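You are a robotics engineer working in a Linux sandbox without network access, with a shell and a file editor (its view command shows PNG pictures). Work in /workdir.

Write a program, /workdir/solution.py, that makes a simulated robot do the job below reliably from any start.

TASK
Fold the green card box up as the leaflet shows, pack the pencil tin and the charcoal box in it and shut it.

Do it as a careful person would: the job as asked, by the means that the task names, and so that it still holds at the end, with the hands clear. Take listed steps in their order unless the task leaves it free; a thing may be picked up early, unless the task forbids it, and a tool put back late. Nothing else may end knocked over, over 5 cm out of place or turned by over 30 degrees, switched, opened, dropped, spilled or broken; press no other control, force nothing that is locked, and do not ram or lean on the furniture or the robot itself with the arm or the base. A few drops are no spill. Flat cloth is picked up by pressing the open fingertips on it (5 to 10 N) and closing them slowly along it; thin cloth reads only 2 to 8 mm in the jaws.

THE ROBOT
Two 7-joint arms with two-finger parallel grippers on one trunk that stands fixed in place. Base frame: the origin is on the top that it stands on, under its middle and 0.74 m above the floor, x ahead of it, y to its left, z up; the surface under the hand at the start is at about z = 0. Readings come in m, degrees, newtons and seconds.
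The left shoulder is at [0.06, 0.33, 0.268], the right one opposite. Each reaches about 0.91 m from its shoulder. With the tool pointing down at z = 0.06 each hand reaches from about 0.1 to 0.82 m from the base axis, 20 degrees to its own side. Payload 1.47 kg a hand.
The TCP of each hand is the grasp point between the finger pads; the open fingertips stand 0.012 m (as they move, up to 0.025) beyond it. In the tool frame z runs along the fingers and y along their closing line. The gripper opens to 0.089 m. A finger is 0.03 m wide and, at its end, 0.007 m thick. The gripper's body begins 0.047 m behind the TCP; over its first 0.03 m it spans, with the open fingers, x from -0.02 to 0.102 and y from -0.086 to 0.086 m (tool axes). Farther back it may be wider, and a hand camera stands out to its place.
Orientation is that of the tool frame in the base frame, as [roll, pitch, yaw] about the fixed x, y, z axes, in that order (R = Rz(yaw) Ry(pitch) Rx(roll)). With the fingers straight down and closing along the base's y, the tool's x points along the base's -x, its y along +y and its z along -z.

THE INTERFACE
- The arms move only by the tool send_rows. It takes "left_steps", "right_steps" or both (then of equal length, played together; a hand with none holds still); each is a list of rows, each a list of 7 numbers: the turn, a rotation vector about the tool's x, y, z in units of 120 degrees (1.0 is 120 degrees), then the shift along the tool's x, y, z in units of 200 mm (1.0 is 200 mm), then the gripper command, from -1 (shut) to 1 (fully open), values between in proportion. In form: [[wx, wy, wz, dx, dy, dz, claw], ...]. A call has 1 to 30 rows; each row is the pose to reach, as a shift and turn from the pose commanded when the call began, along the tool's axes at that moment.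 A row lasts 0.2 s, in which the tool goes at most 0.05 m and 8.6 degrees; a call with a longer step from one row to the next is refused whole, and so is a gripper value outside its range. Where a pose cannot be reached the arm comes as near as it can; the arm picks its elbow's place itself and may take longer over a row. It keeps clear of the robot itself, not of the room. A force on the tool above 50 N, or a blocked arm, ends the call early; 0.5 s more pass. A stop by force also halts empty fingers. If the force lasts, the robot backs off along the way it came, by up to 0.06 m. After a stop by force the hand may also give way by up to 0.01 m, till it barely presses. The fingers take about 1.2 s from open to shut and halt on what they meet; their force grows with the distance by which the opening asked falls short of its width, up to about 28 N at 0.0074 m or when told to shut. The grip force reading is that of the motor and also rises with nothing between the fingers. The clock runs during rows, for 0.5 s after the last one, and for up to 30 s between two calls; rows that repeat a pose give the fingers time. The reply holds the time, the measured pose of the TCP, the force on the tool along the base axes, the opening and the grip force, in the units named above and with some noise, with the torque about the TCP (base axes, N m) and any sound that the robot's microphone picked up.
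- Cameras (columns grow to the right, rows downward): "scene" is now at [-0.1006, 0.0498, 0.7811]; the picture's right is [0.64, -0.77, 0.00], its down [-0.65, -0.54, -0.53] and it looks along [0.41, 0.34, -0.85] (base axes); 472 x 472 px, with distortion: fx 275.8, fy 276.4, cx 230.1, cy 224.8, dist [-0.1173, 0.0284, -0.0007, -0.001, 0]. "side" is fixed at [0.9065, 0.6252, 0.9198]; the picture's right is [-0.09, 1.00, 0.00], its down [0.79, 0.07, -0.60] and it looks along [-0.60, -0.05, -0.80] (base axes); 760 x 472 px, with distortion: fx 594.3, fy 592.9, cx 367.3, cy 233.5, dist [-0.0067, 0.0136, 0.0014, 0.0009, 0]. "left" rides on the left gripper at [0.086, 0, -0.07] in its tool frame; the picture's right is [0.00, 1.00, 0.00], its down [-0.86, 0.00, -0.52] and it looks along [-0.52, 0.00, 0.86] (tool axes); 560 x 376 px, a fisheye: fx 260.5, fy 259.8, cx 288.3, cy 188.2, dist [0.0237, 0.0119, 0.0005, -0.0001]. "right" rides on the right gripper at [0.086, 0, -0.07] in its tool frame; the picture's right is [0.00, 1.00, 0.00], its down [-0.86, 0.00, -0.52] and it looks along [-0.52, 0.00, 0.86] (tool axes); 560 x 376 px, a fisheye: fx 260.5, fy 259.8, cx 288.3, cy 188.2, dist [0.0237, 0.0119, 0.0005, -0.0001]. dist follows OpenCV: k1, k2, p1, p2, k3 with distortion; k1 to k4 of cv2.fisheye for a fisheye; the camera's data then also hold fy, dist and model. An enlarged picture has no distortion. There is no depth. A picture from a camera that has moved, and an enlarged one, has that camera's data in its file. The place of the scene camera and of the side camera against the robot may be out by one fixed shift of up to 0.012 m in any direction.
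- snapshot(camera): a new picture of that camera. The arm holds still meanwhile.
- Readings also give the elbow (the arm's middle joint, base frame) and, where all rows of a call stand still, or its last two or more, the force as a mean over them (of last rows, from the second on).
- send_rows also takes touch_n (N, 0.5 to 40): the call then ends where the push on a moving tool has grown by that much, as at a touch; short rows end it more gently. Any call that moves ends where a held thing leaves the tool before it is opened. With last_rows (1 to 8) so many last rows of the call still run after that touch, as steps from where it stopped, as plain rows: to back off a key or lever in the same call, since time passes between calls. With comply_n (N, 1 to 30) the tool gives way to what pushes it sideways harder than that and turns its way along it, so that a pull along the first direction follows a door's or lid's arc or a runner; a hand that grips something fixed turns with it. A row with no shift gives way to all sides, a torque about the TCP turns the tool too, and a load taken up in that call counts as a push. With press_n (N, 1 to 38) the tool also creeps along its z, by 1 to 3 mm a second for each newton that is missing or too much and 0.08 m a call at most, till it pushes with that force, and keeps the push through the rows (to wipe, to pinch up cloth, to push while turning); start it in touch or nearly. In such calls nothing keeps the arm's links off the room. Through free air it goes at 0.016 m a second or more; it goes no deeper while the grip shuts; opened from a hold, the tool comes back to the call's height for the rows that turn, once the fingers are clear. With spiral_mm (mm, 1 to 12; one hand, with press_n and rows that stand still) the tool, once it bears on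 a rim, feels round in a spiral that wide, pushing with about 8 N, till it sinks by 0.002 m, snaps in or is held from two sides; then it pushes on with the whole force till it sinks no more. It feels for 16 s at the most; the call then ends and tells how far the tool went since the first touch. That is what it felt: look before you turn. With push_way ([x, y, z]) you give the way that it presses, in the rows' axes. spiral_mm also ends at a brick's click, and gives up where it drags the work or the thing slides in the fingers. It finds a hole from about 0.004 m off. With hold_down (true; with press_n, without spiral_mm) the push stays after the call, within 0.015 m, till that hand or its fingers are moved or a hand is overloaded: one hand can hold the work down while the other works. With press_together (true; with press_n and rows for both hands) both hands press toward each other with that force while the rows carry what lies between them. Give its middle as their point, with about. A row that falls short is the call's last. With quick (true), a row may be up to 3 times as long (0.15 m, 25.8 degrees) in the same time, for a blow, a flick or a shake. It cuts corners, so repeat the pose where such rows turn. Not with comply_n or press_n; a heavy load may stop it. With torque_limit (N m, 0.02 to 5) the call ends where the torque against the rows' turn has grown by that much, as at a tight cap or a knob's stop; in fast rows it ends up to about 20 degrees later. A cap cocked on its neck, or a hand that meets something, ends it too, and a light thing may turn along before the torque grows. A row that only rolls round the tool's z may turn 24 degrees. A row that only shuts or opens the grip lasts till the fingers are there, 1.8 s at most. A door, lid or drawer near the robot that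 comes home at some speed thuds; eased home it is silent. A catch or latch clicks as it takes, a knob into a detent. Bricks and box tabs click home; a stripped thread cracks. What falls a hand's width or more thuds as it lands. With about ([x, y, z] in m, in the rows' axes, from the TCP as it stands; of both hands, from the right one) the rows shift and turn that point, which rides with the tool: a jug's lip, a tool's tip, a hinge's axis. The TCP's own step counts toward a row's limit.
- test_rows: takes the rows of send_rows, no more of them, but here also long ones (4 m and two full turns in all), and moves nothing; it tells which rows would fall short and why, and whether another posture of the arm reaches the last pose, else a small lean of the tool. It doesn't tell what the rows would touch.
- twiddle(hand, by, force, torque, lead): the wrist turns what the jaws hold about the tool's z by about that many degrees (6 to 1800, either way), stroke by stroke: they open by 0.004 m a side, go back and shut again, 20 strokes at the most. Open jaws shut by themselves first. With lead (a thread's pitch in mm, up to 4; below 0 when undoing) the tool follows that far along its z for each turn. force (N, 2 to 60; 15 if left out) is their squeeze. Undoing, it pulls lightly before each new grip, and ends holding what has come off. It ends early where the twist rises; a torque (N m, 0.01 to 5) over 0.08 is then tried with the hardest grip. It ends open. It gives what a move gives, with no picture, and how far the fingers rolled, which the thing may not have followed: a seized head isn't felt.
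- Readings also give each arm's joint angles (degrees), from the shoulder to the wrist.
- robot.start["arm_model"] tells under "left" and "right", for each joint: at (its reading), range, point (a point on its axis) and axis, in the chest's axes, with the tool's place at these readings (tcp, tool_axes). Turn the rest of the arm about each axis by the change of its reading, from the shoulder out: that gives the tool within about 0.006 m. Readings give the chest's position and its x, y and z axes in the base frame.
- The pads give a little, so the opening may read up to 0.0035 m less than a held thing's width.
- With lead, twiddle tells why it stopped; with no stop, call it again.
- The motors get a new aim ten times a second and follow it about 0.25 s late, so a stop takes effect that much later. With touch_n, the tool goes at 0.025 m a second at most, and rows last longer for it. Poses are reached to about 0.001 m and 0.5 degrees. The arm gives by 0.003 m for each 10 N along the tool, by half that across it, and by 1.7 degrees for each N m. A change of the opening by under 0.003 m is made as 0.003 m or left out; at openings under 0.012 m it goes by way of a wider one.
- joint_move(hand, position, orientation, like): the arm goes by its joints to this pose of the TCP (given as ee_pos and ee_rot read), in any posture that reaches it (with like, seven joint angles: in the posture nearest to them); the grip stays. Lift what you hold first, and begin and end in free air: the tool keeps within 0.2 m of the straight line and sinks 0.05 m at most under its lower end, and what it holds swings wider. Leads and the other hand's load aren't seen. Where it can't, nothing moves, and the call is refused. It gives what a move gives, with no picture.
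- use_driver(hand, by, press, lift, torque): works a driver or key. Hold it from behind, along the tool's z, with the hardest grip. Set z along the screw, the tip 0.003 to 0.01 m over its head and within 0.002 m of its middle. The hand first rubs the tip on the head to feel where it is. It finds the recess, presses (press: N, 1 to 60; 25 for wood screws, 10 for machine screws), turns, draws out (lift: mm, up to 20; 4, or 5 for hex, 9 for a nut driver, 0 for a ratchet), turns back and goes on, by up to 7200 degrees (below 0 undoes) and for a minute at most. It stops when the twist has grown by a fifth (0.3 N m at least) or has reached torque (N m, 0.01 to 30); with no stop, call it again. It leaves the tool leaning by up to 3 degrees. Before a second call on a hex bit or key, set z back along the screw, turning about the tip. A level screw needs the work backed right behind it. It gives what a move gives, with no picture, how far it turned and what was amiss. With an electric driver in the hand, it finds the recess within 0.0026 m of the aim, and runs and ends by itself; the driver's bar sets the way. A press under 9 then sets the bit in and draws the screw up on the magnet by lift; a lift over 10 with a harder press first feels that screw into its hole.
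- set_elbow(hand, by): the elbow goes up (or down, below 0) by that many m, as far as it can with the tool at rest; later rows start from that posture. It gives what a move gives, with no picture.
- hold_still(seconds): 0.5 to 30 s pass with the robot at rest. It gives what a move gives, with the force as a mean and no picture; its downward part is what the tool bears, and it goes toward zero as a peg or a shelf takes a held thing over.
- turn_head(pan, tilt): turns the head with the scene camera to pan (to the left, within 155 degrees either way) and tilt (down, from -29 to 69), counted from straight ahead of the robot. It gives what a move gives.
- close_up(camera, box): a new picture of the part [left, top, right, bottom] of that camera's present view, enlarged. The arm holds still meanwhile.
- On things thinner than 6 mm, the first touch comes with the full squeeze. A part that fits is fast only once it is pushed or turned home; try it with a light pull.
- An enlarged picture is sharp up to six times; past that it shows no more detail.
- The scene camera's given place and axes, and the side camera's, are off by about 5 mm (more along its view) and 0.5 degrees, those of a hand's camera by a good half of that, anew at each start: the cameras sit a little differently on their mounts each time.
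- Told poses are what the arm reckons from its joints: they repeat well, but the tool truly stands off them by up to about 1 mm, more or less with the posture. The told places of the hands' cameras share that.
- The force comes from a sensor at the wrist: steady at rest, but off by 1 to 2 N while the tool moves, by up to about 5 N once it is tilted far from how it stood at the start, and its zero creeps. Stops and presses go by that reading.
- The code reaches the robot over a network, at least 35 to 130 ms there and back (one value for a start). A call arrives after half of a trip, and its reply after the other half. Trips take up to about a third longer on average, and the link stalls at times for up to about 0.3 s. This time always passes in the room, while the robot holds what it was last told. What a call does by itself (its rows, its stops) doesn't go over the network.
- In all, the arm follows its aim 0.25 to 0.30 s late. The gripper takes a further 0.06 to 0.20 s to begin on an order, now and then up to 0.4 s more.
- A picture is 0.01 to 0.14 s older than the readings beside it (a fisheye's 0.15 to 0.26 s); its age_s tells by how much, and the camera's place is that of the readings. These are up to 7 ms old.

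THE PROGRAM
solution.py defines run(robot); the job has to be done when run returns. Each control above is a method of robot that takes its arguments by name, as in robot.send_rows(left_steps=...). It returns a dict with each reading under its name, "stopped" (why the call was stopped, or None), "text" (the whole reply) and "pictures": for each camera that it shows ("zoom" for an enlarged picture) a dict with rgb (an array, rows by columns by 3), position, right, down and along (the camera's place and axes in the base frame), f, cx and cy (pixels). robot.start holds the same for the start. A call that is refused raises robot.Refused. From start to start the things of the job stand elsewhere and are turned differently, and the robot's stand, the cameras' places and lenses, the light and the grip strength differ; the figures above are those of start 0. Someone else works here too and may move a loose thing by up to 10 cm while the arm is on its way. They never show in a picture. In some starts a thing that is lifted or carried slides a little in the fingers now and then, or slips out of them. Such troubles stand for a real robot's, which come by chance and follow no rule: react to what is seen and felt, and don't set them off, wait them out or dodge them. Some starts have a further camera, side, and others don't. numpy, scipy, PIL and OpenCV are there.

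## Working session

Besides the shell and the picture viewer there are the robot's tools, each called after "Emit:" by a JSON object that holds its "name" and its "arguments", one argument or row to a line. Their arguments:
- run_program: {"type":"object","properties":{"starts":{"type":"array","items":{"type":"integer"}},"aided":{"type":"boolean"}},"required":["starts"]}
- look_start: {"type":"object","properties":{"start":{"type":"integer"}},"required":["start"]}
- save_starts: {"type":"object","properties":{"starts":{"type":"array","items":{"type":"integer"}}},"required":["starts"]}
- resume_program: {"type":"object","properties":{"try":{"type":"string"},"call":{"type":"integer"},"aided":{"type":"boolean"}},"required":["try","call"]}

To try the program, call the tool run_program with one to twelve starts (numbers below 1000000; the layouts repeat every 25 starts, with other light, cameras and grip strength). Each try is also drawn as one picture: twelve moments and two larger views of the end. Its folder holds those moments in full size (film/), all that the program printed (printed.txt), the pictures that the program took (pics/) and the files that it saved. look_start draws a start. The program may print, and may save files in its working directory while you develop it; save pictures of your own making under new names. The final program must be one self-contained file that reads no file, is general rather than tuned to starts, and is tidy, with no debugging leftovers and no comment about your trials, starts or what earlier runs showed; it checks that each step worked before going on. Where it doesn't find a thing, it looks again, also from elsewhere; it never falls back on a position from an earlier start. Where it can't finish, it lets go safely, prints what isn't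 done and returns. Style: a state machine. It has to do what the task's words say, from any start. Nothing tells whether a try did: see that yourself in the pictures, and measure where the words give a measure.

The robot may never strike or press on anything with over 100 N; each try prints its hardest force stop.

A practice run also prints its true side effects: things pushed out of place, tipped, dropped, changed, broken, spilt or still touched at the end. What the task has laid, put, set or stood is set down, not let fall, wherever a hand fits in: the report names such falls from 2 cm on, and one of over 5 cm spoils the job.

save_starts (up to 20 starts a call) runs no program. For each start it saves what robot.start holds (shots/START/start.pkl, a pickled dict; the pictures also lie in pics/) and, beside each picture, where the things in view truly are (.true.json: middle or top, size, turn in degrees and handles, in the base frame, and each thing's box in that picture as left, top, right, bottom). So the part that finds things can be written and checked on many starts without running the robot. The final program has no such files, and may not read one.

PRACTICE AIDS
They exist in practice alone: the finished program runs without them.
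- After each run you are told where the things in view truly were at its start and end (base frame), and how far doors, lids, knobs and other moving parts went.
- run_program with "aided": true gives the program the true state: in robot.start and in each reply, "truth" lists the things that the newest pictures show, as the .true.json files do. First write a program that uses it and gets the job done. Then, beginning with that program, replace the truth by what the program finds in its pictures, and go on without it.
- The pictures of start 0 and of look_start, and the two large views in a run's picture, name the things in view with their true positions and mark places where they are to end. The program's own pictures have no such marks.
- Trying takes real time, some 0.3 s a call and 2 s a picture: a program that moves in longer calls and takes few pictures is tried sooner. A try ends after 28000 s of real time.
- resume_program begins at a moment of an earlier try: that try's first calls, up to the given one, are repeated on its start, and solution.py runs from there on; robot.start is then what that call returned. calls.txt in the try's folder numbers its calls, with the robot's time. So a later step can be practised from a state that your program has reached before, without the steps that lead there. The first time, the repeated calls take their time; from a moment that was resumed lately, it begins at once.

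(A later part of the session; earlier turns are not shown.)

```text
start 3009: the simulator could not run this start; take another

start 3012: the program ran to its end; ended at 1137 s after 657 calls; force stops 0; side effects: none; picture: runs/092_start3012/film.png
truly, at the start (base frame, m): green card box middle [0.33, 0.453, 0.002], turned 132.0 degrees; pencil tin middle [0.535, 0.564, 0.009], turned -44.0 degrees; green card box inside top [0.329, 0.452, 0.003], turned 132.0 degrees; charcoal box middle [0.047, 0.141, 0.009], turned 81.0 degrees; green card box leaflet middle [0.502, 0.094, 0.133], turned -143.0 degrees; green card box right side middle [0.255, 0.535, 0.002], turned to 0.0 degrees (shut 90.0, open 0.0); green card box left lid wing middle [0.241, 0.237, 0.002], turned to 0.0 degrees (shut 90.0, open 0.0); green card box right back ear middle [0.177, 0.464, 0.002], turned to 0.0 degrees (shut 90.0, open 0.0); green card box right front ear middle [0.335, 0.607, 0.002], turned to -0.0 degrees (shut 90.0, open 0.0); green card box left back ear middle [0.326, 0.3, 0.002], turned to 0.0 degrees (shut 90.0, open 0.0); green card box right lid wing middle [0.106, 0.387, 0.002], turned to 0.0 degrees (shut 90.0, open 0.0); green card box left side middle [0.404, 0.37, 0.002], turned to 0.0 degrees (shut 90.0, open 0.0); green card box lid middle [0.176, 0.314, 0.002], turned to 0.0 degrees (shut 90.0, open 0.0)
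truly, at the end (base frame, m): green card box middle [0.447, 0.475, 0.002], turned 154.0 degrees; pencil tin middle [0.458, 0.494, 0.012], turned -26.0 degrees; green card box inside top [0.446, 0.473, 0.003], turned 154.0 degrees; charcoal box middle [0.429, 0.436, 0.012], turned -25.0 degrees; green card box wall top middle [0.481, 0.545, 0.051], turned to 83.6 degrees (shut 90.0, open 0.0); green card box lid middle [0.444, 0.469, 0.047], turned to 94.4 degrees (shut 90.0, open 0.0); green card box front wall middle [0.482, 0.548, 0.026], turned to 89.4 degrees (shut 90.0, open 0.0); green card box inner wall middle [0.479, 0.542, 0.027], turned to 95.5 degrees (shut 90.0, open 0.0); green card box lid flap middle [0.477, 0.538, 0.024], turned to 85.4 degrees (shut 90.0, open 0.0); green card box left front ear middle [0.532, 0.52, 0.026], turned to 89.6 degrees (shut 90.0, open 0.0); green card box right front ear middle [0.429, 0.57, 0.026], turned to 89.6 degrees (shut 90.0, open 0.0); green card box back wall middle [0.411, 0.4, 0.026], turned to 88.1 degrees (shut 90.0, open 0.0); green card box left back ear middle [0.466, 0.379, 0.026], turned to 91.1 degrees (shut 90.0, open 0.0); green card box right back ear middle [0.359, 0.43, 0.026], turned to 90.4 degrees (shut 90.0, open 0.0); green card box left lid wing middle [0.518, 0.436, 0.028], turned to 92.6 degrees (shut 90.0, open 0.0); green card box right lid wing middle [0.371, 0.506, 0.028], turned to 91.2 degrees (shut 90.0, open 0.0)
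truly, parts that move: green card box right side turns from 90 (shut) to 0 (open) degrees: 0 at the start, 0 to 150.7 on the way, 89.8 at the end; green card box left lid wing turns from 90 (shut) to 0 (open) degrees: 0 at the start, 0 to 156.3 on the way, 92.6 at the end; green card box right back ear turns from 90 (shut) to 0 (open) degrees: 0 at the start, -44.3 to 155.7 on the way, 90.4 at the end; green card box right front ear turns from 90 (shut) to 0 (open) degrees: -0 at the start, -44.4 to 158.8 on the way, 89.6 at the end; green card box left back ear turns from 90 (shut) to 0 (open) degrees: 0 at the start, -29.5 to 159.2 on the way, 91.1 at the end; green card box right lid wing turns from 90 (shut) to 0 (open) degrees: 0 at the start, 0 to 153.9 on the way, 91.2 at the end; green card box left side turns from 90 (shut) to 0 (open) degrees: 0 at the start, 0 to 147.2 on the way, 89.1 at the end; green card box lid turns from 90 (shut) to 0 (open) degrees: 0 at the start, -0.8 to 94.4 on the way, 94.4 at the end
Trouble: the pencil tin came down on something.
Trouble: the pencil tin has been moved.
The box is folded, packed and shut.

start 3013: the program ran to its end; ended at 1117 s after 577 calls; force stops 0; side effects: none; picture: runs/092_start3013/film.png
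truly, at the start (base frame, m): green card box middle [0.289, 0.441, 0.002], turned 147.0 degrees; pencil tin middle [0.482, 0.658, 0.009], turned -178.0 degrees; green card box inside top [0.288, 0.439, 0.003], turned 147.0 degrees; charcoal box middle [0.049, 0.122, 0.009], turned -61.0 degrees; green card box leaflet middle [0.382, 0.127, 0.133], turned -140.0 degrees; green card box left lid wing middle [0.261, 0.209, 0.002], turned to 0.0 degrees (shut 90.0, open 0.0); green card box right front ear middle [0.254, 0.591, 0.002], turned to -0.0 degrees (shut 90.0, open 0.0); green card box left back ear middle [0.326, 0.292, 0.002], turned to 0.0 degrees (shut 90.0, open 0.0); green card box right side middle [0.196, 0.5, 0.002], turned to 0.0 degrees (shut 90.0, open 0.0); green card box left side middle [0.383, 0.381, 0.002], turned to 0.0 degrees (shut 90.0, open 0.0); green card box lid flap middle [0.126, 0.185, 0.002], turned to 0.0 degrees (shut 90.0, open 0.0)
truly, at the end (base frame, m): green card box middle [0.239, 0.435, 0.002], turned 17.0 degrees; pencil tin middle [0.243, 0.414, 0.012], turned -163.0 degrees; green card box inside top [0.238, 0.436, 0.003], turned 17.0 degrees; charcoal box middle [0.225, 0.473, 0.012], turned -163.0 degrees; green card box wall top middle [0.261, 0.36, 0.051], turned to 81.7 degrees (shut 90.0, open 0.0); green card box lid middle [0.237, 0.44, 0.047], turned to 92.7 degrees (shut 90.0, open 0.0); green card box front wall middle [0.262, 0.356, 0.026], turned to 89.5 degrees (shut 90.0, open 0.0); green card box inner wall middle [0.26, 0.363, 0.027], turned to 97.4 degrees (shut 90.0, open 0.0); green card box lid flap middle [0.259, 0.367, 0.024], turned to 87.5 degrees (shut 90.0, open 0.0); green card box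 left front ear middle [0.206, 0.343, 0.026], turned to 89.6 degrees (shut 90.0, open 0.0); green card box right front ear middle [0.316, 0.376, 0.026], turned to 89.6 degrees (shut 90.0, open 0.0); green card box back wall middle [0.215, 0.513, 0.026], turned to 89.8 degrees (shut 90.0, open 0.0); green card box right back ear middle [0.273, 0.526, 0.026], turned to 91.2 degrees (shut 90.0, open 0.0); green card box left back ear middle [0.159, 0.493, 0.026], turned to 89.6 degrees (shut 90.0, open 0.0); green card box left lid wing middle [0.16, 0.414, 0.028], turned to 91.8 degrees (shut 90.0, open 0.0); green card box right lid wing middle [0.316, 0.461, 0.028], turned to 90.9 degrees (shut 90.0, open 0.0)
truly, parts that move: green card box left lid wing turns from 90 (shut) to 0 (open) degrees: 0 at the start, 0 to 154.7 on the way, 91.8 at the end; green card box right front ear turns from 90 (shut) to 0 (open) degrees: -0 at the start, -40.6 to 159.4 on the way, 89.6 at the end; green card box left back ear turns from 90 (shut) to 0 (open) degrees: 0 at the start, -27.9 to 156.1 on the way, 89.6 at the end; green card box right side turns from 90 (shut) to 0 (open) degrees: 0 at the start, 0 to 149.7 on the way, 89.6 at the end; green card box left side turns from 90 (shut) to 0 (open) degrees: 0 at the start, 0 to 146.6 on the way, 88.9 at the end; green card box lid flap turns from 90 (shut) to 0 (open) degrees: 0 at the start, 0 to 109 on the way, 87.5 at the end; green card box front wall turns from 90 (shut) to 0 (open) degrees: -0 at the start, -0.1 to 90.6 on the way, 89.5 at the end; green card box wall top turns from 90 (shut) to 0 (open) degrees: -0 at the start, -0 to 97.9 on the way, 81.7 at the end
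Trouble: the right arm falls short.
The box is folded, packed and shut.

start 3016: the program ran to its end; ended at 1177 s after 596 calls; force stops 0; side effects: none; picture: runs/092_start3016/film.png
truly, at the start (base frame, m): green card box middle [0.341, 0.477, 0.002], turned 112.0 degrees; pencil tin middle [0.595, 0.679, 0.009], turned 78.0 degrees; green card box inside top [0.34, 0.476, 0.003], turned 112.0 degrees; charcoal box middle [0.076, 0.196, 0.009], turned 179.0 degrees; green card box leaflet middle [0.491, 0.2, 0.133], turned -145.0 degrees; green card box front wall middle [0.44, 0.516, 0.002], turned to -0.0 degrees (shut 90.0, open 0.0); green card box right side middle [0.3, 0.58, 0.002], turned to 0.0 degrees (shut 90.0, open 0.0); green card box right front ear middle [0.4, 0.619, 0.002], turned to -0.0 degrees (shut 90.0, open 0.0); green card box wall top middle [0.466, 0.526, 0.002], turned to -0.0 degrees (shut 90.0, open 0.0); green card box inner wall middle [0.491, 0.536, 0.002], turned to 0.0 degrees (shut 90.0, open 0.0); green card box back wall middle [0.243, 0.437, 0.002], turned to -0.0 degrees (shut 90.0, open 0.0); green card box left side middle [0.383, 0.373, 0.002], turned to 0.0 degrees (shut 90.0, open 0.0); green card box right back ear middle [0.202, 0.54, 0.002], turned to 0.0 degrees (shut 90.0, open 0.0); green card box left front ear middle [0.482, 0.413, 0.002], turned to -0.0 degrees (shut 90.0, open 0.0); green card box left back ear middle [0.284, 0.334, 0.002], turned to 0.0 degrees (shut 90.0, open 0.0); green card box lid middle [0.149, 0.4, 0.002], turned to 0.0 degrees (shut 90.0, open 0.0)
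truly, at the end (base frame, m): green card box middle [0.33, 0.509, 0.002], turned 164.0 degrees; pencil tin middle [0.341, 0.531, 0.012], turned 163.0 degrees; green card box inside top [0.33, 0.507, 0.003], turned 164.0 degrees; charcoal box middle [0.323, 0.471, 0.012], turned -17.0 degrees; green card box wall top middle [0.352, 0.584, 0.051], turned to 83.3 degrees (shut 90.0, open 0.0); green card box lid middle [0.328, 0.503, 0.047], turned to 94.1 degrees (shut 90.0, open 0.0); green card box front wall middle [0.353, 0.588, 0.026], turned to 89.5 degrees (shut 90.0, open 0.0); green card box inner wall middle [0.351, 0.581, 0.027], turned to 95.8 degrees (shut 90.0, open 0.0); green card box lid flap middle [0.35, 0.577, 0.024], turned to 85.8 degrees (shut 90.0, open 0.0); green card box right front ear middle [0.297, 0.6, 0.026], turned to 89.6 degrees (shut 90.0, open 0.0); green card box left front ear middle [0.407, 0.568, 0.026], turned to 89.6 degrees (shut 90.0, open 0.0); green card box back wall middle [0.307, 0.43, 0.026], turned to 88.3 degrees (shut 90.0, open 0.0); green card box right back ear middle [0.252, 0.452, 0.026], turned to 93.2 degrees (shut 90.0, open 0.0); green card box left back ear middle [0.365, 0.418, 0.026], turned to 92.1 degrees (shut 90.0, open 0.0); green card box right lid wing middle [0.251, 0.528, 0.028], turned to 91.2 degrees (shut 90.0, open 0.0); green card box left lid wing middle [0.406, 0.482, 0.028], turned to 93.8 degrees (shut 90.0, open 0.0)
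truly, parts that move: green card box front wall turns from 90 (shut) to 0 (open) degrees: -0 at the start, -0.1 to 90.6 on the way, 89.5 at the end; green card box right side turns from 90 (shut) to 0 (open) degrees: 0 at the start, 0 to 147.8 on the way, 89.3 at the end; green card box right front ear turns from 90 (shut) to 0 (open) degrees: -0 at the start, -32.6 to 157 on the way, 89.6 at the end; green card box wall top turns from 90 (shut) to 0 (open) degrees: -0 at the start, -0 to 98.2 on the way, 83.3 at the end; green card box inner wall turns from 90 (shut) to 0 (open) degrees: 0 at the start, 0 to 109.4 on the way, 95.8 at the end; green card box back wall turns from 90 (shut) to 0 (open) degrees: -0 at the start, -1.9 to 90.7 on the way, 88.3 at the end; green card box left side turns from 90 (shut) to 0 (open) degrees: 0 at the start, 0 to 147.7 on the way, 89.2 at the end; green card box right back ear turns from 90 (shut) to 0 (open) degrees: 0 at the start, -32.5 to 162.1 on the way, 93.2 at the end
The box is folded, packed and shut.

start 3017: the program ran to its end; ended at 1246 s after 708 calls; force stops 0; side effects: none; picture: runs/092_start3017/film.png
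truly, at the start (base frame, m): green card box middle [0.298, 0.392, 0.002], turned 122.0 degrees; pencil tin middle [0.474, 0.62, 0.009], turned 100.0 degrees; green card box inside top [0.297, 0.391, 0.003], turned 122.0 degrees; charcoal box middle [0.005, 0.135, 0.009], turned -82.0 degrees; green card box leaflet middle [0.375, 0.063, 0.133], turned -144.0 degrees; green card box left back ear middle [0.266, 0.242, 0.002], turned to 0.0 degrees (shut 90.0, open 0.0); green card box left side middle [0.356, 0.298, 0.002], turned to 0.0 degrees (shut 90.0, open 0.0); green card box left lid wing middle [0.172, 0.196, 0.002], turned to 0.0 degrees (shut 90.0, open 0.0); green card box right side middle [0.24, 0.487, 0.002], turned to 0.0 degrees (shut 90.0, open 0.0); green card box right back ear middle [0.15, 0.432, 0.002], turned to 0.0 degrees (shut 90.0, open 0.0); green card box right front ear middle [0.332, 0.543, 0.002], turned to -0.0 degrees (shut 90.0, open 0.0); green card box left front ear middle [0.448, 0.354, 0.002], turned to -0.0 degrees (shut 90.0, open 0.0)
truly, at the end (base frame, m): green card box middle [0.297, 0.39, 0.002], turned 6.0 degrees; pencil tin middle [0.295, 0.367, 0.012], turned 5.0 degrees; green card box inside top [0.297, 0.392, 0.003], turned 6.0 degrees; charcoal box middle [0.29, 0.43, 0.012], turned -174.0 degrees; green card box wall top middle [0.305, 0.312, 0.051], turned to 82.4 degrees (shut 90.0, open 0.0); green card box lid middle [0.297, 0.396, 0.047], turned to 93.9 degrees (shut 90.0, open 0.0); green card box front wall middle [0.306, 0.308, 0.026], turned to 89.5 degrees (shut 90.0, open 0.0); green card box inner wall middle [0.305, 0.316, 0.027], turned to 96.7 degrees (shut 90.0, open 0.0); green card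 box lid flap middle [0.304, 0.32, 0.024], turned to 86.1 degrees (shut 90.0, open 0.0); green card box right front ear middle [0.362, 0.318, 0.026], turned to 89.6 degrees (shut 90.0, open 0.0); green card box left front ear middle [0.248, 0.306, 0.026], turned to 89.6 degrees (shut 90.0, open 0.0); green card box back wall middle [0.289, 0.472, 0.026], turned to 88.6 degrees (shut 90.0, open 0.0); green card box left back ear middle [0.231, 0.461, 0.026], turned to 91.0 degrees (shut 90.0, open 0.0); green card box right back ear middle [0.348, 0.474, 0.026], turned to 89.5 degrees (shut 90.0, open 0.0); green card box left lid wing middle [0.216, 0.386, 0.028], turned to 93.3 degrees (shut 90.0, open 0.0); green card box right lid wing middle [0.378, 0.402, 0.028], turned to 90.7 degrees (shut 90.0, open 0.0)
truly, parts that move: green card box left back ear turns from 90 (shut) to 0 (open) degrees: 0 at the start, -51.8 to 157.2 on the way, 91 at the end; green card box left side turns from 90 (shut) to 0 (open) degrees: 0 at the start, 0 to 152.9 on the way, 89.9 at the end; green card box left lid wing turns from 90 (shut) to 0 (open) degrees: 0 at the start, 0 to 157.4 on the way, 93.3 at the end; green card box right side turns from 90 (shut) to 0 (open) degrees: 0 at the start, 0 to 146.7 on the way, 89.1 at the end; green card box right back ear turns from 90 (shut) to 0 (open) degrees: 0 at the start, -27.9 to 157.6 on the way, 89.5 at the end; green card box right front ear turns from 90 (shut) to 0 (open) degrees: -0 at the start, -27.9 to 158.2 on the way, 89.6 at the end; green card box left front ear turns from 90 (shut) to 0 (open) degrees: -0 at the start, -51.8 to 156.5 on the way, 89.6 at the end; green card box front wall turns from 90 (shut) to 0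 (open) degrees: -0 at the start, -0.1 to 90.6 on the way, 89.5 at the end
The box is folded, packed and shut.

start 3018: the program ran to its end; ended at 1122 s after 634 calls; force stops 0; side effects: none; picture: runs/092_start3018/film.png
truly, at the start (base frame, m): green card box middle [0.289, 0.377, 0.002], turned 104.0 degrees; pencil tin middle [0.525, 0.588, 0.009], turned -128.0 degrees; green card box inside top [0.288, 0.376, 0.003], turned 104.0 degrees; charcoal box middle [0.101, 0.093, 0.009], turned -55.0 degrees; green card box leaflet middle [0.55, 0.147, 0.133], turned -151.0 degrees; green card box left side middle [0.316, 0.269, 0.002], turned to 0.0 degrees (shut 90.0, open 0.0); green card box left back ear middle [0.213, 0.244, 0.002], turned to 0.0 degrees (shut 90.0, open 0.0); green card box left front ear middle [0.42, 0.294, 0.002], turned to -0.0 degrees (shut 90.0, open 0.0); green card box left lid wing middle [0.109, 0.229, 0.002], turned to 0.0 degrees (shut 90.0, open 0.0); green card box back wall middle [0.186, 0.351, 0.002], turned to -0.0 degrees (shut 90.0, open 0.0); green card box right side middle [0.263, 0.485, 0.002], turned to 0.0 degrees (shut 90.0, open 0.0); green card box right back ear middle [0.16, 0.459, 0.002], turned to 0.0 degrees (shut 90.0, open 0.0); green card box right front ear middle [0.368, 0.51, 0.002], turned to -0.0 degrees (shut 90.0, open 0.0); green card box lid middle [0.088, 0.328, 0.002], turned to 0.0 degrees (shut 90.0, open 0.0); green card box front wall middle [0.393, 0.402, 0.002], turned to -0.0 degrees (shut 90.0, open 0.0); green card box wall top middle [0.42, 0.408, 0.002], turned to -0.0 degrees (shut 90.0, open 0.0)
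truly, at the end (base frame, m): green card box middle [0.445, 0.453, 0.002], turned 149.0 degrees; pencil tin middle [0.458, 0.471, 0.012], turned -32.0 degrees; green card box inside top [0.444, 0.452, 0.003], turned 149.0 degrees; charcoal box middle [0.424, 0.417, 0.012], turned -31.0 degrees; green card box wall top middle [0.485, 0.521, 0.051], turned to 82.0 degrees (shut 90.0, open 0.0); green card box lid middle [0.441, 0.447, 0.048], turned to 94.5 degrees (shut 90.0, open 0.0); green card box front wall middle [0.487, 0.523, 0.026], turned to 89.5 degrees (shut 90.0, open 0.0); green card box inner wall middle [0.483, 0.517, 0.027], turned to 97.1 degrees (shut 90.0, open 0.0); green card box lid flap middle [0.481, 0.513, 0.025], turned to 85.3 degrees (shut 90.0, open 0.0); green card box left front ear middle [0.534, 0.491, 0.026], turned to 89.6 degrees (shut 90.0, open 0.0); green card box right front ear middle [0.436, 0.55, 0.026], turned to 89.6 degrees (shut 90.0, open 0.0); green card box back wall middle [0.402, 0.383, 0.026], turned to 87.8 degrees (shut 90.0, open 0.0); green card box left back ear middle [0.455, 0.356, 0.026], turned to 91.3 degrees (shut 90.0, open 0.0); green card box right back ear middle [0.354, 0.417, 0.026], turned to 90.8 degrees (shut 90.0, open 0.0); green card box left lid wing middle [0.512, 0.408, 0.029], turned to 92.4 degrees (shut 90.0, open 0.0); green card box right lid wing middle [0.373, 0.491, 0.029], turned to 93.4 degrees (shut 90.0, open 0.0)
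truly, parts that move: green card box left side turns from 90 (shut) to 0 (open) degrees: 0 at the start, 0 to 146.2 on the way, 88.9 at the end; green card box left back ear turns from 90 (shut) to 0 (open) degrees: 0 at the start, -27.9 to 158.5 on the way, 91.3 at the end; green card box left front ear turns from 90 (shut) to 0 (open) degrees: -0 at the start, -27.9 to 159.2 on the way, 89.6 at the end; green card box left lid wing turns from 90 (shut) to 0 (open) degrees: 0 at the start, 0 to 155.8 on the way, 92.4 at the end; green card box back wall turns from 90 (shut) to 0 (open) degrees: -0 at the start, -1.9 to 90.6 on the way, 87.8 at the end; green card box right side turns from 90 (shut) to 0 (open) degrees: 0 at the start, 0 to 149.9 on the way, 89.7 at the end; green card box right back ear turns from 90 (shut) to 0 (open) degrees: 0 at the start, -41 to 156.8 on the way, 90.8 at the end; green card box right front ear turns from 90 (shut) to 0 (open) degrees: -0 at the start, -41.1 to 156.8 on the way, 89.6 at the end
The box is folded, packed and shut.

start 3020: the program ran to its end; ended at 995 s after 554 calls; force stops 0; side effects: none; picture: runs/092_start3020/film.png
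truly, at the start (base frame, m): green card box middle [0.344, 0.386, 0.002], turned 105.0 degrees; pencil tin middle [0.614, 0.641, 0.009], turned 149.0 degrees; green card box inside top [0.342, 0.385, 0.003], turned 105.0 degrees; charcoal box middle [0.151, 0.165, 0.009], turned 166.0 degrees; green card box right front ear middle [0.418, 0.521, 0.002], turned to -0.0 degrees (shut 90.0, open 0.0); green card box right side middle [0.315, 0.493, 0.002], turned to 0.0 degrees (shut 90.0, open 0.0); green card box front wall middle [0.446, 0.414, 0.002], turned to -0.0 degrees (shut 90.0, open 0.0); green card box wall top middle [0.473, 0.421, 0.002], turned to -0.0 degrees (shut 90.0, open 0.0); green card box inner wall middle [0.5, 0.428, 0.002], turned to 0.0 degrees (shut 90.0, open 0.0); green card box right back ear middle [0.213, 0.465, 0.002], turned to 0.0 degrees (shut 90.0, open 0.0); green card box left side middle [0.373, 0.279, 0.002], turned to 0.0 degrees (shut 90.0, open 0.0); green card box left back ear middle [0.271, 0.251, 0.002], turned to 0.0 degrees (shut 90.0, open 0.0); green card box back wall middle [0.241, 0.358, 0.002], turned to -0.0 degrees (shut 90.0, open 0.0); green card box left front ear middle [0.477, 0.307, 0.002], turned to -0.0 degrees (shut 90.0, open 0.0); green card box leaflet middle [0.665, 0.273, 0.133], turned -144.0 degrees; green card box left lid wing middle [0.167, 0.233, 0.002], turned to 0.0 degrees (shut 90.0, open 0.0)
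truly, at the end (base frame, m): green card box middle [0.449, 0.461, 0.002], turned 146.0 degrees; pencil tin middle [0.463, 0.48, 0.012], turned 145.0 degrees; green card box inside top [0.448, 0.459, 0.003], turned 146.0 degrees; charcoal box middle [0.429, 0.425, 0.012], turned 146.0 degrees; green card box wall top middle [0.493, 0.526, 0.051], turned to 83.0 degrees (shut 90.0, open 0.0); green card box lid middle [0.445, 0.455, 0.048], turned to 93.9 degrees (shut 90.0, open 0.0); green card box front wall middle [0.495, 0.529, 0.026], turned to 89.5 degrees (shut 90.0, open 0.0); green card box inner wall middle [0.491, 0.523, 0.027], turned to 96.1 degrees (shut 90.0, open 0.0); green card box right front ear middle [0.445, 0.558, 0.026], turned to 89.6 degrees (shut 90.0, open 0.0); green card box lid flap middle [0.488, 0.519, 0.026], turned to 85.9 degrees (shut 90.0, open 0.0); green card box back wall middle [0.403, 0.392, 0.026], turned to 87.7 degrees (shut 90.0, open 0.0); green card box left front ear middle [0.541, 0.494, 0.026], turned to 89.6 degrees (shut 90.0, open 0.0); green card box left back ear middle [0.455, 0.363, 0.026], turned to 90.8 degrees (shut 90.0, open 0.0); green card box right back ear middle [0.357, 0.429, 0.026], turned to 90.9 degrees (shut 90.0, open 0.0); green card box left lid wing middle [0.515, 0.412, 0.029], turned to 91.4 degrees (shut 90.0, open 0.0); green card box right lid wing middle [0.379, 0.502, 0.029], turned to 92.2 degrees (shut 90.0, open 0.0)
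truly, parts that move: green card box right front ear turns from 90 (shut) to 0 (open) degrees: -0 at the start, -44.4 to 156.6 on the way, 89.6 at the end; green card box right side turns from 90 (shut) to 0 (open) degrees: 0 at the start, 0 to 150.8 on the way, 89.7 at the end; green card box front wall turns from 90 (shut) to 0 (open) degrees: -0 at the start, -0.1 to 90.6 on the way, 89.5 at the end; green card box wall top turns from 90 (shut) to 0 (open) degrees: -0 at the start, -0 to 97.5 on the way, 83 at the end; green card box inner wall turns from 90 (shut) to 0 (open) degrees: 0 at the start, 0 to 109.5 on the way, 96.1 at the end; green card box right back ear turns from 90 (shut) to 0 (open) degrees: 0 at the start, -44.4 to 158.3 on the way, 90.9 at the end; green card box left side turns from 90 (shut) to 0 (open) degrees: 0 at the start, 0 to 146.6 on the way, 89.2 at the end; green card box left back ear turns from 90 (shut) to 0 (open) degrees: 0 at the start, -27.9 to 159.2 on the way, 90.8 at the end
The box is folded, packed and shut.

start 3022: the program ran to its end; ended at 1343 s after 750 calls; force stops 0; side effects: none; picture: runs/092_start3022/film.png
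truly, at the start (base frame, m): green card box middle [0.412, 0.491, 0.002], turned 136.0 degrees; pencil tin middle [0.615, 0.704, 0.009], turned 160.0 degrees; green card box inside top [0.411, 0.49, 0.003], turned 136.0 degrees; charcoal box middle [0.159, 0.185, 0.009], turned 87.0 degrees; green card box right side middle [0.332, 0.568, 0.002], turned to 0.0 degrees (shut 90.0, open 0.0); green card box right back ear middle [0.259, 0.492, 0.002], turned to 0.0 degrees (shut 90.0, open 0.0); green card box back wall middle [0.339, 0.415, 0.002], turned to -0.0 degrees (shut 90.0, open 0.0); green card box right front ear middle [0.407, 0.646, 0.002], turned to -0.0 degrees (shut 90.0, open 0.0); green card box front wall middle [0.486, 0.568, 0.002], turned to -0.0 degrees (shut 90.0, open 0.0); green card box wall top middle [0.505, 0.588, 0.002], turned to -0.0 degrees (shut 90.0, open 0.0); green card box left side middle [0.493, 0.414, 0.002], turned to 0.0 degrees (shut 90.0, open 0.0); green card box inner wall middle [0.524, 0.608, 0.002], turned to -0.0 degrees (shut 90.0, open 0.0); green card box left back ear middle [0.419, 0.338, 0.002], turned to 0.0 degrees (shut 90.0, open 0.0); green card box right lid wing middle [0.194, 0.409, 0.002], turned to 0.0 degrees (shut 90.0, open 0.0); green card box left front ear middle [0.567, 0.492, 0.002], turned to -0.0 degrees (shut 90.0, open 0.0); green card box lid middle [0.269, 0.342, 0.002], turned to 0.0 degrees (shut 90.0, open 0.0)
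truly, at the end (base frame, m): green card box middle [0.431, 0.446, 0.002], turned 160.0 degrees; pencil tin middle [0.444, 0.466, 0.012], turned 159.0 degrees; green card box inside top [0.43, 0.444, 0.003], turned 160.0 degrees; charcoal box middle [0.419, 0.407, 0.012], turned 159.0 degrees; green card box wall top middle [0.458, 0.519, 0.051], turned to 81.9 degrees (shut 90.0, open 0.0); green card box lid middle [0.428, 0.439, 0.047], turned to 94.5 degrees (shut 90.0, open 0.0); green card box front wall middle [0.459, 0.522, 0.026], turned to 89.5 degrees (shut 90.0, open 0.0); green card box inner wall middle [0.457, 0.516, 0.027], turned to 97.2 degrees (shut 90.0, open 0.0); green card box lid flap middle [0.455, 0.511, 0.024], turned to 85.3 degrees (shut 90.0, open 0.0); green card box left front ear middle [0.512, 0.499, 0.026], turned to 89.6 degrees (shut 90.0, open 0.0); green card box right front ear middle [0.404, 0.539, 0.026], turned to 89.6 degrees (shut 90.0, open 0.0); green card box back wall middle [0.402, 0.368, 0.026], turned to 87.8 degrees (shut 90.0, open 0.0); green card box right back ear middle [0.349, 0.393, 0.026], turned to 91.7 degrees (shut 90.0, open 0.0); green card box left back ear middle [0.459, 0.352, 0.026], turned to 91.7 degrees (shut 90.0, open 0.0); green card box right lid wing middle [0.353, 0.47, 0.028], turned to 91.9 degrees (shut 90.0, open 0.0); green card box left lid wing middle [0.506, 0.413, 0.028], turned to 91.7 degrees (shut 90.0, open 0.0)
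truly, parts that move: green card box right side turns from 90 (shut) to 0 (open) degrees: 0 at the start, 0 to 152.2 on the way, 89.9 at the end; green card box right back ear turns from 90 (shut) to 0 (open) degrees: 0 at the start, -49.6 to 158 on the way, 91.7 at the end; green card box back wall turns from 90 (shut) to 0 (open) degrees: -0 at the start, -1.9 to 90.6 on the way, 87.8 at the end; green card box right front ear turns from 90 (shut) to 0 (open) degrees: -0 at the start, -49.7 to 156.8 on the way, 89.6 at the end; green card box front wall turns from 90 (shut) to 0 (open) degrees: -0 at the start, -0.1 to 90.6 on the way, 89.5 at the end; green card box wall top turns from 90 (shut) to 0 (open) degrees: -0 at the start, -0 to 97.8 on the way, 81.9 at the end; green card box left side turns from 90 (shut) to 0 (open) degrees: 0 at the start, 0 to 145.6 on the way, 88.9 at the end; green card box inner wall turns from 90 (shut) to 0 (open) degrees: -0 at the start, -0 to 109.7 on the way, 97.2 at the end
Trouble: the right arm finds no clear way.
Trouble: the right arm finds no clear way.
Trouble: the right arm finds no clear way.
The box is folded, packed and shut.

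start 3024: the program ran to its end; ended at 549 s after 334 calls; force stops 0; side effects: none; picture: runs/092_start3024/film.png
truly, at the start (base frame, m): green card box middle [0.373, 0.474, 0.002], turned 111.0 degrees; pencil tin middle [0.598, 0.605, 0.009], turned 126.0 degrees; green card box inside top [0.372, 0.473, 0.003], turned 111.0 degrees; charcoal box middle [0.089, 0.09, 0.009], turned 162.0 degrees; green card box leaflet middle [0.433, 0.169, 0.133], turned -142.0 degrees; green card box front wall middle [0.472, 0.512, 0.002], turned to -0.0 degrees (shut 90.0, open 0.0); green card box right side middle [0.333, 0.577, 0.002], turned to 0.0 degrees (shut 90.0, open 0.0); green card box wall top middle [0.498, 0.522, 0.002], turned to -0.0 degrees (shut 90.0, open 0.0); green card box right front ear middle [0.433, 0.616, 0.002], turned to -0.0 degrees (shut 90.0, open 0.0); green card box inner wall middle [0.524, 0.532, 0.002], turned to 0.0 degrees (shut 90.0, open 0.0); green card box left side middle [0.413, 0.37, 0.002], turned to 0.0 degrees (shut 90.0, open 0.0); green card box back wall middle [0.274, 0.435, 0.002], turned to -0.0 degrees (shut 90.0, open 0.0); green card box left front ear middle [0.514, 0.409, 0.002], turned to -0.0 degrees (shut 90.0, open 0.0); green card box right back ear middle [0.234, 0.539, 0.002], turned to 0.0 degrees (shut 90.0, open 0.0); green card box left back ear middle [0.315, 0.332, 0.002], turned to 0.0 degrees (shut 90.0, open 0.0); green card box lid middle [0.18, 0.398, 0.002], turned to 0.0 degrees (shut 90.0, open 0.0)
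truly, at the end (base frame, m): green card box middle [0.382, 0.496, 0.002], turned 137.0 degrees; pencil tin middle [0.731, 0.418, 0.009], turned 124.0 degrees; green card box inside top [0.381, 0.495, 0.003], turned 137.0 degrees; charcoal box middle [0.089, 0.09, 0.009], turned 162.0 degrees; green card box right back ear middle [0.287, 0.48, 0.025], turned to 91.7 degrees (shut 90.0, open 0.0); green card box left back ear middle [0.373, 0.399, 0.027], turned to 92.7 degrees (shut 90.0, open 0.0); green card box back wall middle [0.31, 0.419, 0.002], turned to 0.0 degrees (shut 90.0, open 0.0); green card box right side middle [0.32, 0.555, 0.026], turned to 91.9 degrees (shut 90.0, open 0.0); green card box left side middle [0.446, 0.436, 0.026], turned to 87.9 degrees (shut 90.0, open 0.0); green card box right front ear middle [0.395, 0.592, 0.025], turned to 90.7 degrees (shut 90.0, open 0.0); green card box lid middle [0.24, 0.345, 0.002], turned to -0.1 degrees (shut 90.0, open 0.0); green card box left front ear middle [0.478, 0.513, 0.027], turned to 92.1 degrees (shut 90.0, open 0.0); green card box right lid wing middle [0.165, 0.412, 0.002], turned to 0.2 degrees (shut 90.0, open 0.0); green card box front wall middle [0.455, 0.574, 0.002], turned to 0.2 degrees (shut 90.0, open 0.0); green card box left lid wing middle [0.312, 0.274, 0.002], turned to 0.2 degrees (shut 90.0, open 0.0); green card box wall top middle [0.474, 0.594, 0.002], turned to -0.0 degrees (shut 90.0, open 0.0)
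truly, parts that move: green card box front wall turns from 90 (shut) to 0 (open) degrees: -0 at the start, -0 to 0.7 on the way, 0.2 at the end; green card box right side turns from 90 (shut) to 0 (open) degrees: 0 at the start, 0 to 156.1 on the way, 91.9 at the end; green card box wall top turns from 90 (shut) to 0 (open) degrees: -0 at the start, -0 to -0 on the way, -0 at the end; green card box right front ear turns from 90 (shut) to 0 (open) degrees: -0 at the start, -63.1 to 155.8 on the way, 90.7 at the end; green card box inner wall turns from 90 (shut) to 0 (open) degrees: 0 at the start, 0 to 0 on the way, -0 at the end; green card box left side turns from 90 (shut) to 0 (open) degrees: 0 at the start, 0 to 147.1 on the way, 87.9 at the end; green card box back wall turns from 90 (shut) to 0 (open) degrees: -0 at the start, -0.4 to 0.4 on the way, 0 at the end; green card box left front ear turns from 90 (shut) to 0 (open) degrees: -0 at the start, -29.2 to 157.7 on the way, 92.1 at the end
Trouble: the left arm was stopped: stopped in row 1 (left hand): the held thing left the tool; the commanded pose is now the measured one.
Trouble: the right arm was stopped: stopped in row 10 (right hand): the arm was blocked; the commanded pose is now the measured one.
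Trouble: the right arm was stopped: stopped in row 10 (right hand): the arm was blocked; the commanded pose is now the measured one.
Trouble: the right arm was stopped: stopped in row 10 (right hand): the arm was blocked; the commanded pose is now the measured one.
Trouble: the right arm was stopped: stopped in row 10 (right hand): the arm was blocked; the commanded pose is now the measured one.
Trouble: the right arm was stopped: stopped in row 10 (right hand): the arm was blocked; the commanded pose is now the measured one.
Not done: front wall, right wing, left wing, flap, back wall, pencil tin, charcoal box, lid.
```

```bash
cd /workdir; ls runs/092_start3024; head -5 runs/092_start3024/calls.txt; sed -n 255,334p runs/092_start3024/calls.txt | tr '\n' ';' | cut -c1-2500
```

```text
calls.txt
film
film.png
pics
printed.txt
solution.py
1 0.8 s send_rows
2 2.3 s send_rows
3 2.4 s snapshot
4 2.6 s snapshot
5 2.8 s snapshot
255 428.4 s snapshot;256 429.7 s send_rows;257 430.9 s hold_still;258 431.0 s snapshot;259 432.1 s send_rows;260 435.2 s send_rows;261 438.2 s send_rows;262 439.4 s send_rows;263 450.7 s send_rows;264 451.9 s send_rows;265 453.1 s hold_still;266 454.4 s send_rows;267 457.3 s send_rows;268 459.4 s send_rows;269 460.8 s send_rows;270 463.1 s send_rows;271 463.3 s snapshot;272 466.2 s send_rows;273 467.2 s send_rows;274 468.7 s send_rows;275 472.1 s send_rows;276 473.3 s hold_still;277 473.4 s snapshot;278 473.6 s snapshot;279 474.9 s send_rows;280 478.8 s send_rows;281 480.1 s send_rows;282 483.2 s send_rows;283 484.1 s send_rows;284 485.9 s send_rows;285 486.1 s snapshot;286 486.3 s snapshot;287 487.4 s snapshot;288 488.5 s send_rows;289 488.6 s snapshot;290 488.8 s snapshot;291 490.1 s send_rows;292 494.0 s send_rows;293 495.3 s send_rows;294 498.4 s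 send_rows;295 499.3 s send_rows;296 501.1 s send_rows;297 501.3 s snapshot;298 501.4 s snapshot;299 502.4 s snapshot;300 503.5 s send_rows;301 503.7 s snapshot;302 503.8 s snapshot;303 505.1 s send_rows;304 509.0 s send_rows;305 510.2 s send_rows;306 513.4 s send_rows;307 514.3 s send_rows;308 516.1 s send_rows;309 516.3 s snapshot;310 516.4 s snapshot;311 517.5 s snapshot;312 518.5 s send_rows;313 518.7 s snapshot;314 518.9 s snapshot;315 520.1 s send_rows;316 524.0 s send_rows;317 525.3 s send_rows;318 528.5 s send_rows;319 529.3 s send_rows;320 531.0 s send_rows;321 531.1 s snapshot;322 531.3 s snapshot;323 532.3 s snapshot;324 533.5 s send_rows;325 534.7 s hold_still;326 535.9 s send_rows;327 536.1 s snapshot;328 536.3 s snapshot;329 537.6 s send_rows;330 541.5 s send_rows;331 542.8 s send_rows;332 545.9 s send_rows;333 546.8 s send_rows;334 548.6 s send_rows;
```

View /workdir/runs/092_start3024/film.png

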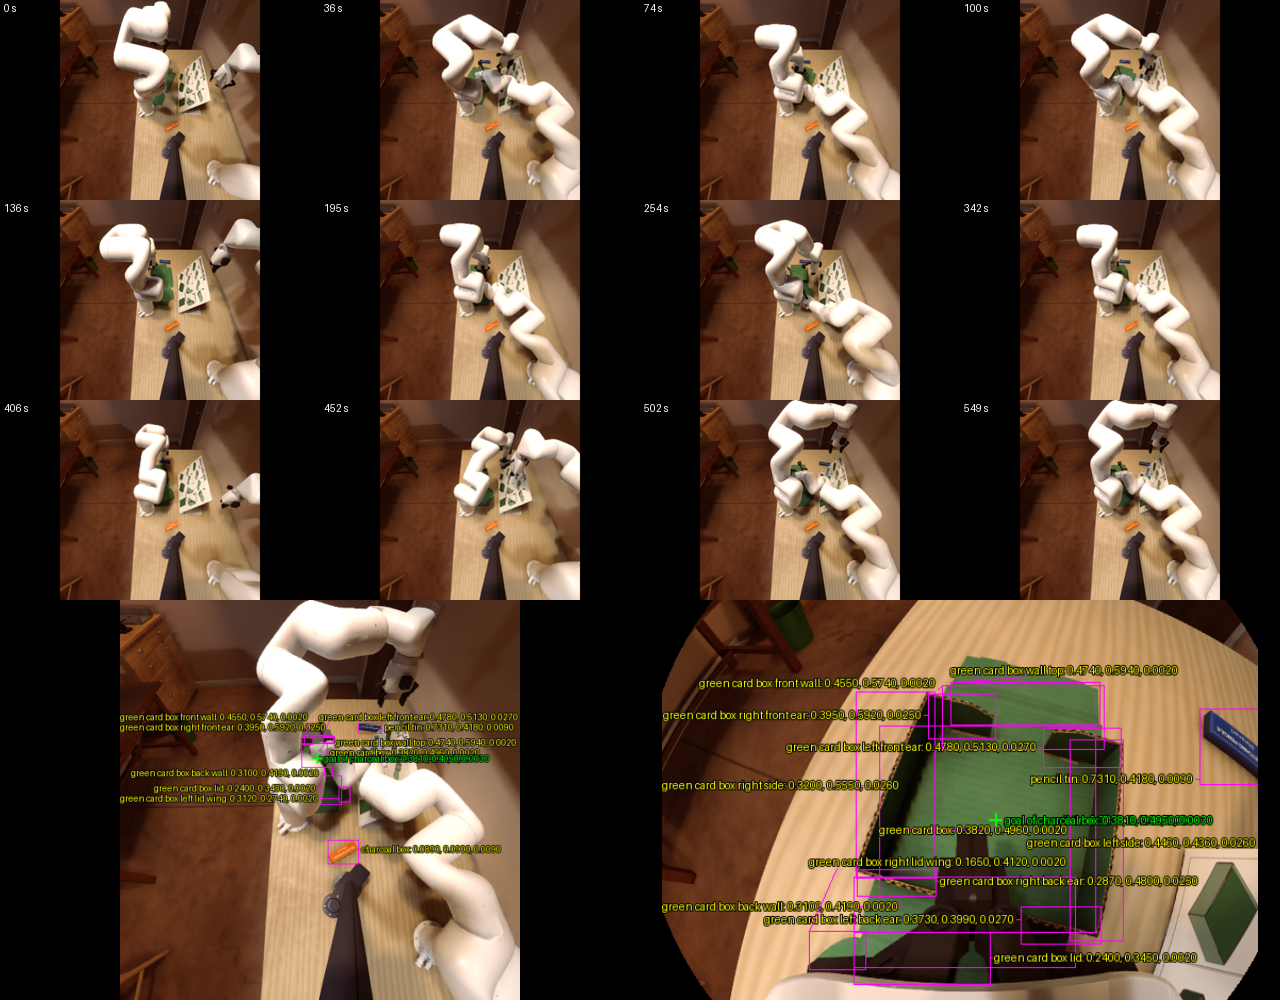

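```bash
cd /workdir; cmp solution.py cand_092.py && echo same; wc -l solution.py; ls runs | tail -15
```

```text
same
2419 solution.py
091_start230
091_start254
091_start255
091_start279
092_start3001
092_start3004
092_start3005
092_start3012
092_start3013
092_start3016
092_start3017
092_start3018
092_start3020
092_start3022
092_start3024
```

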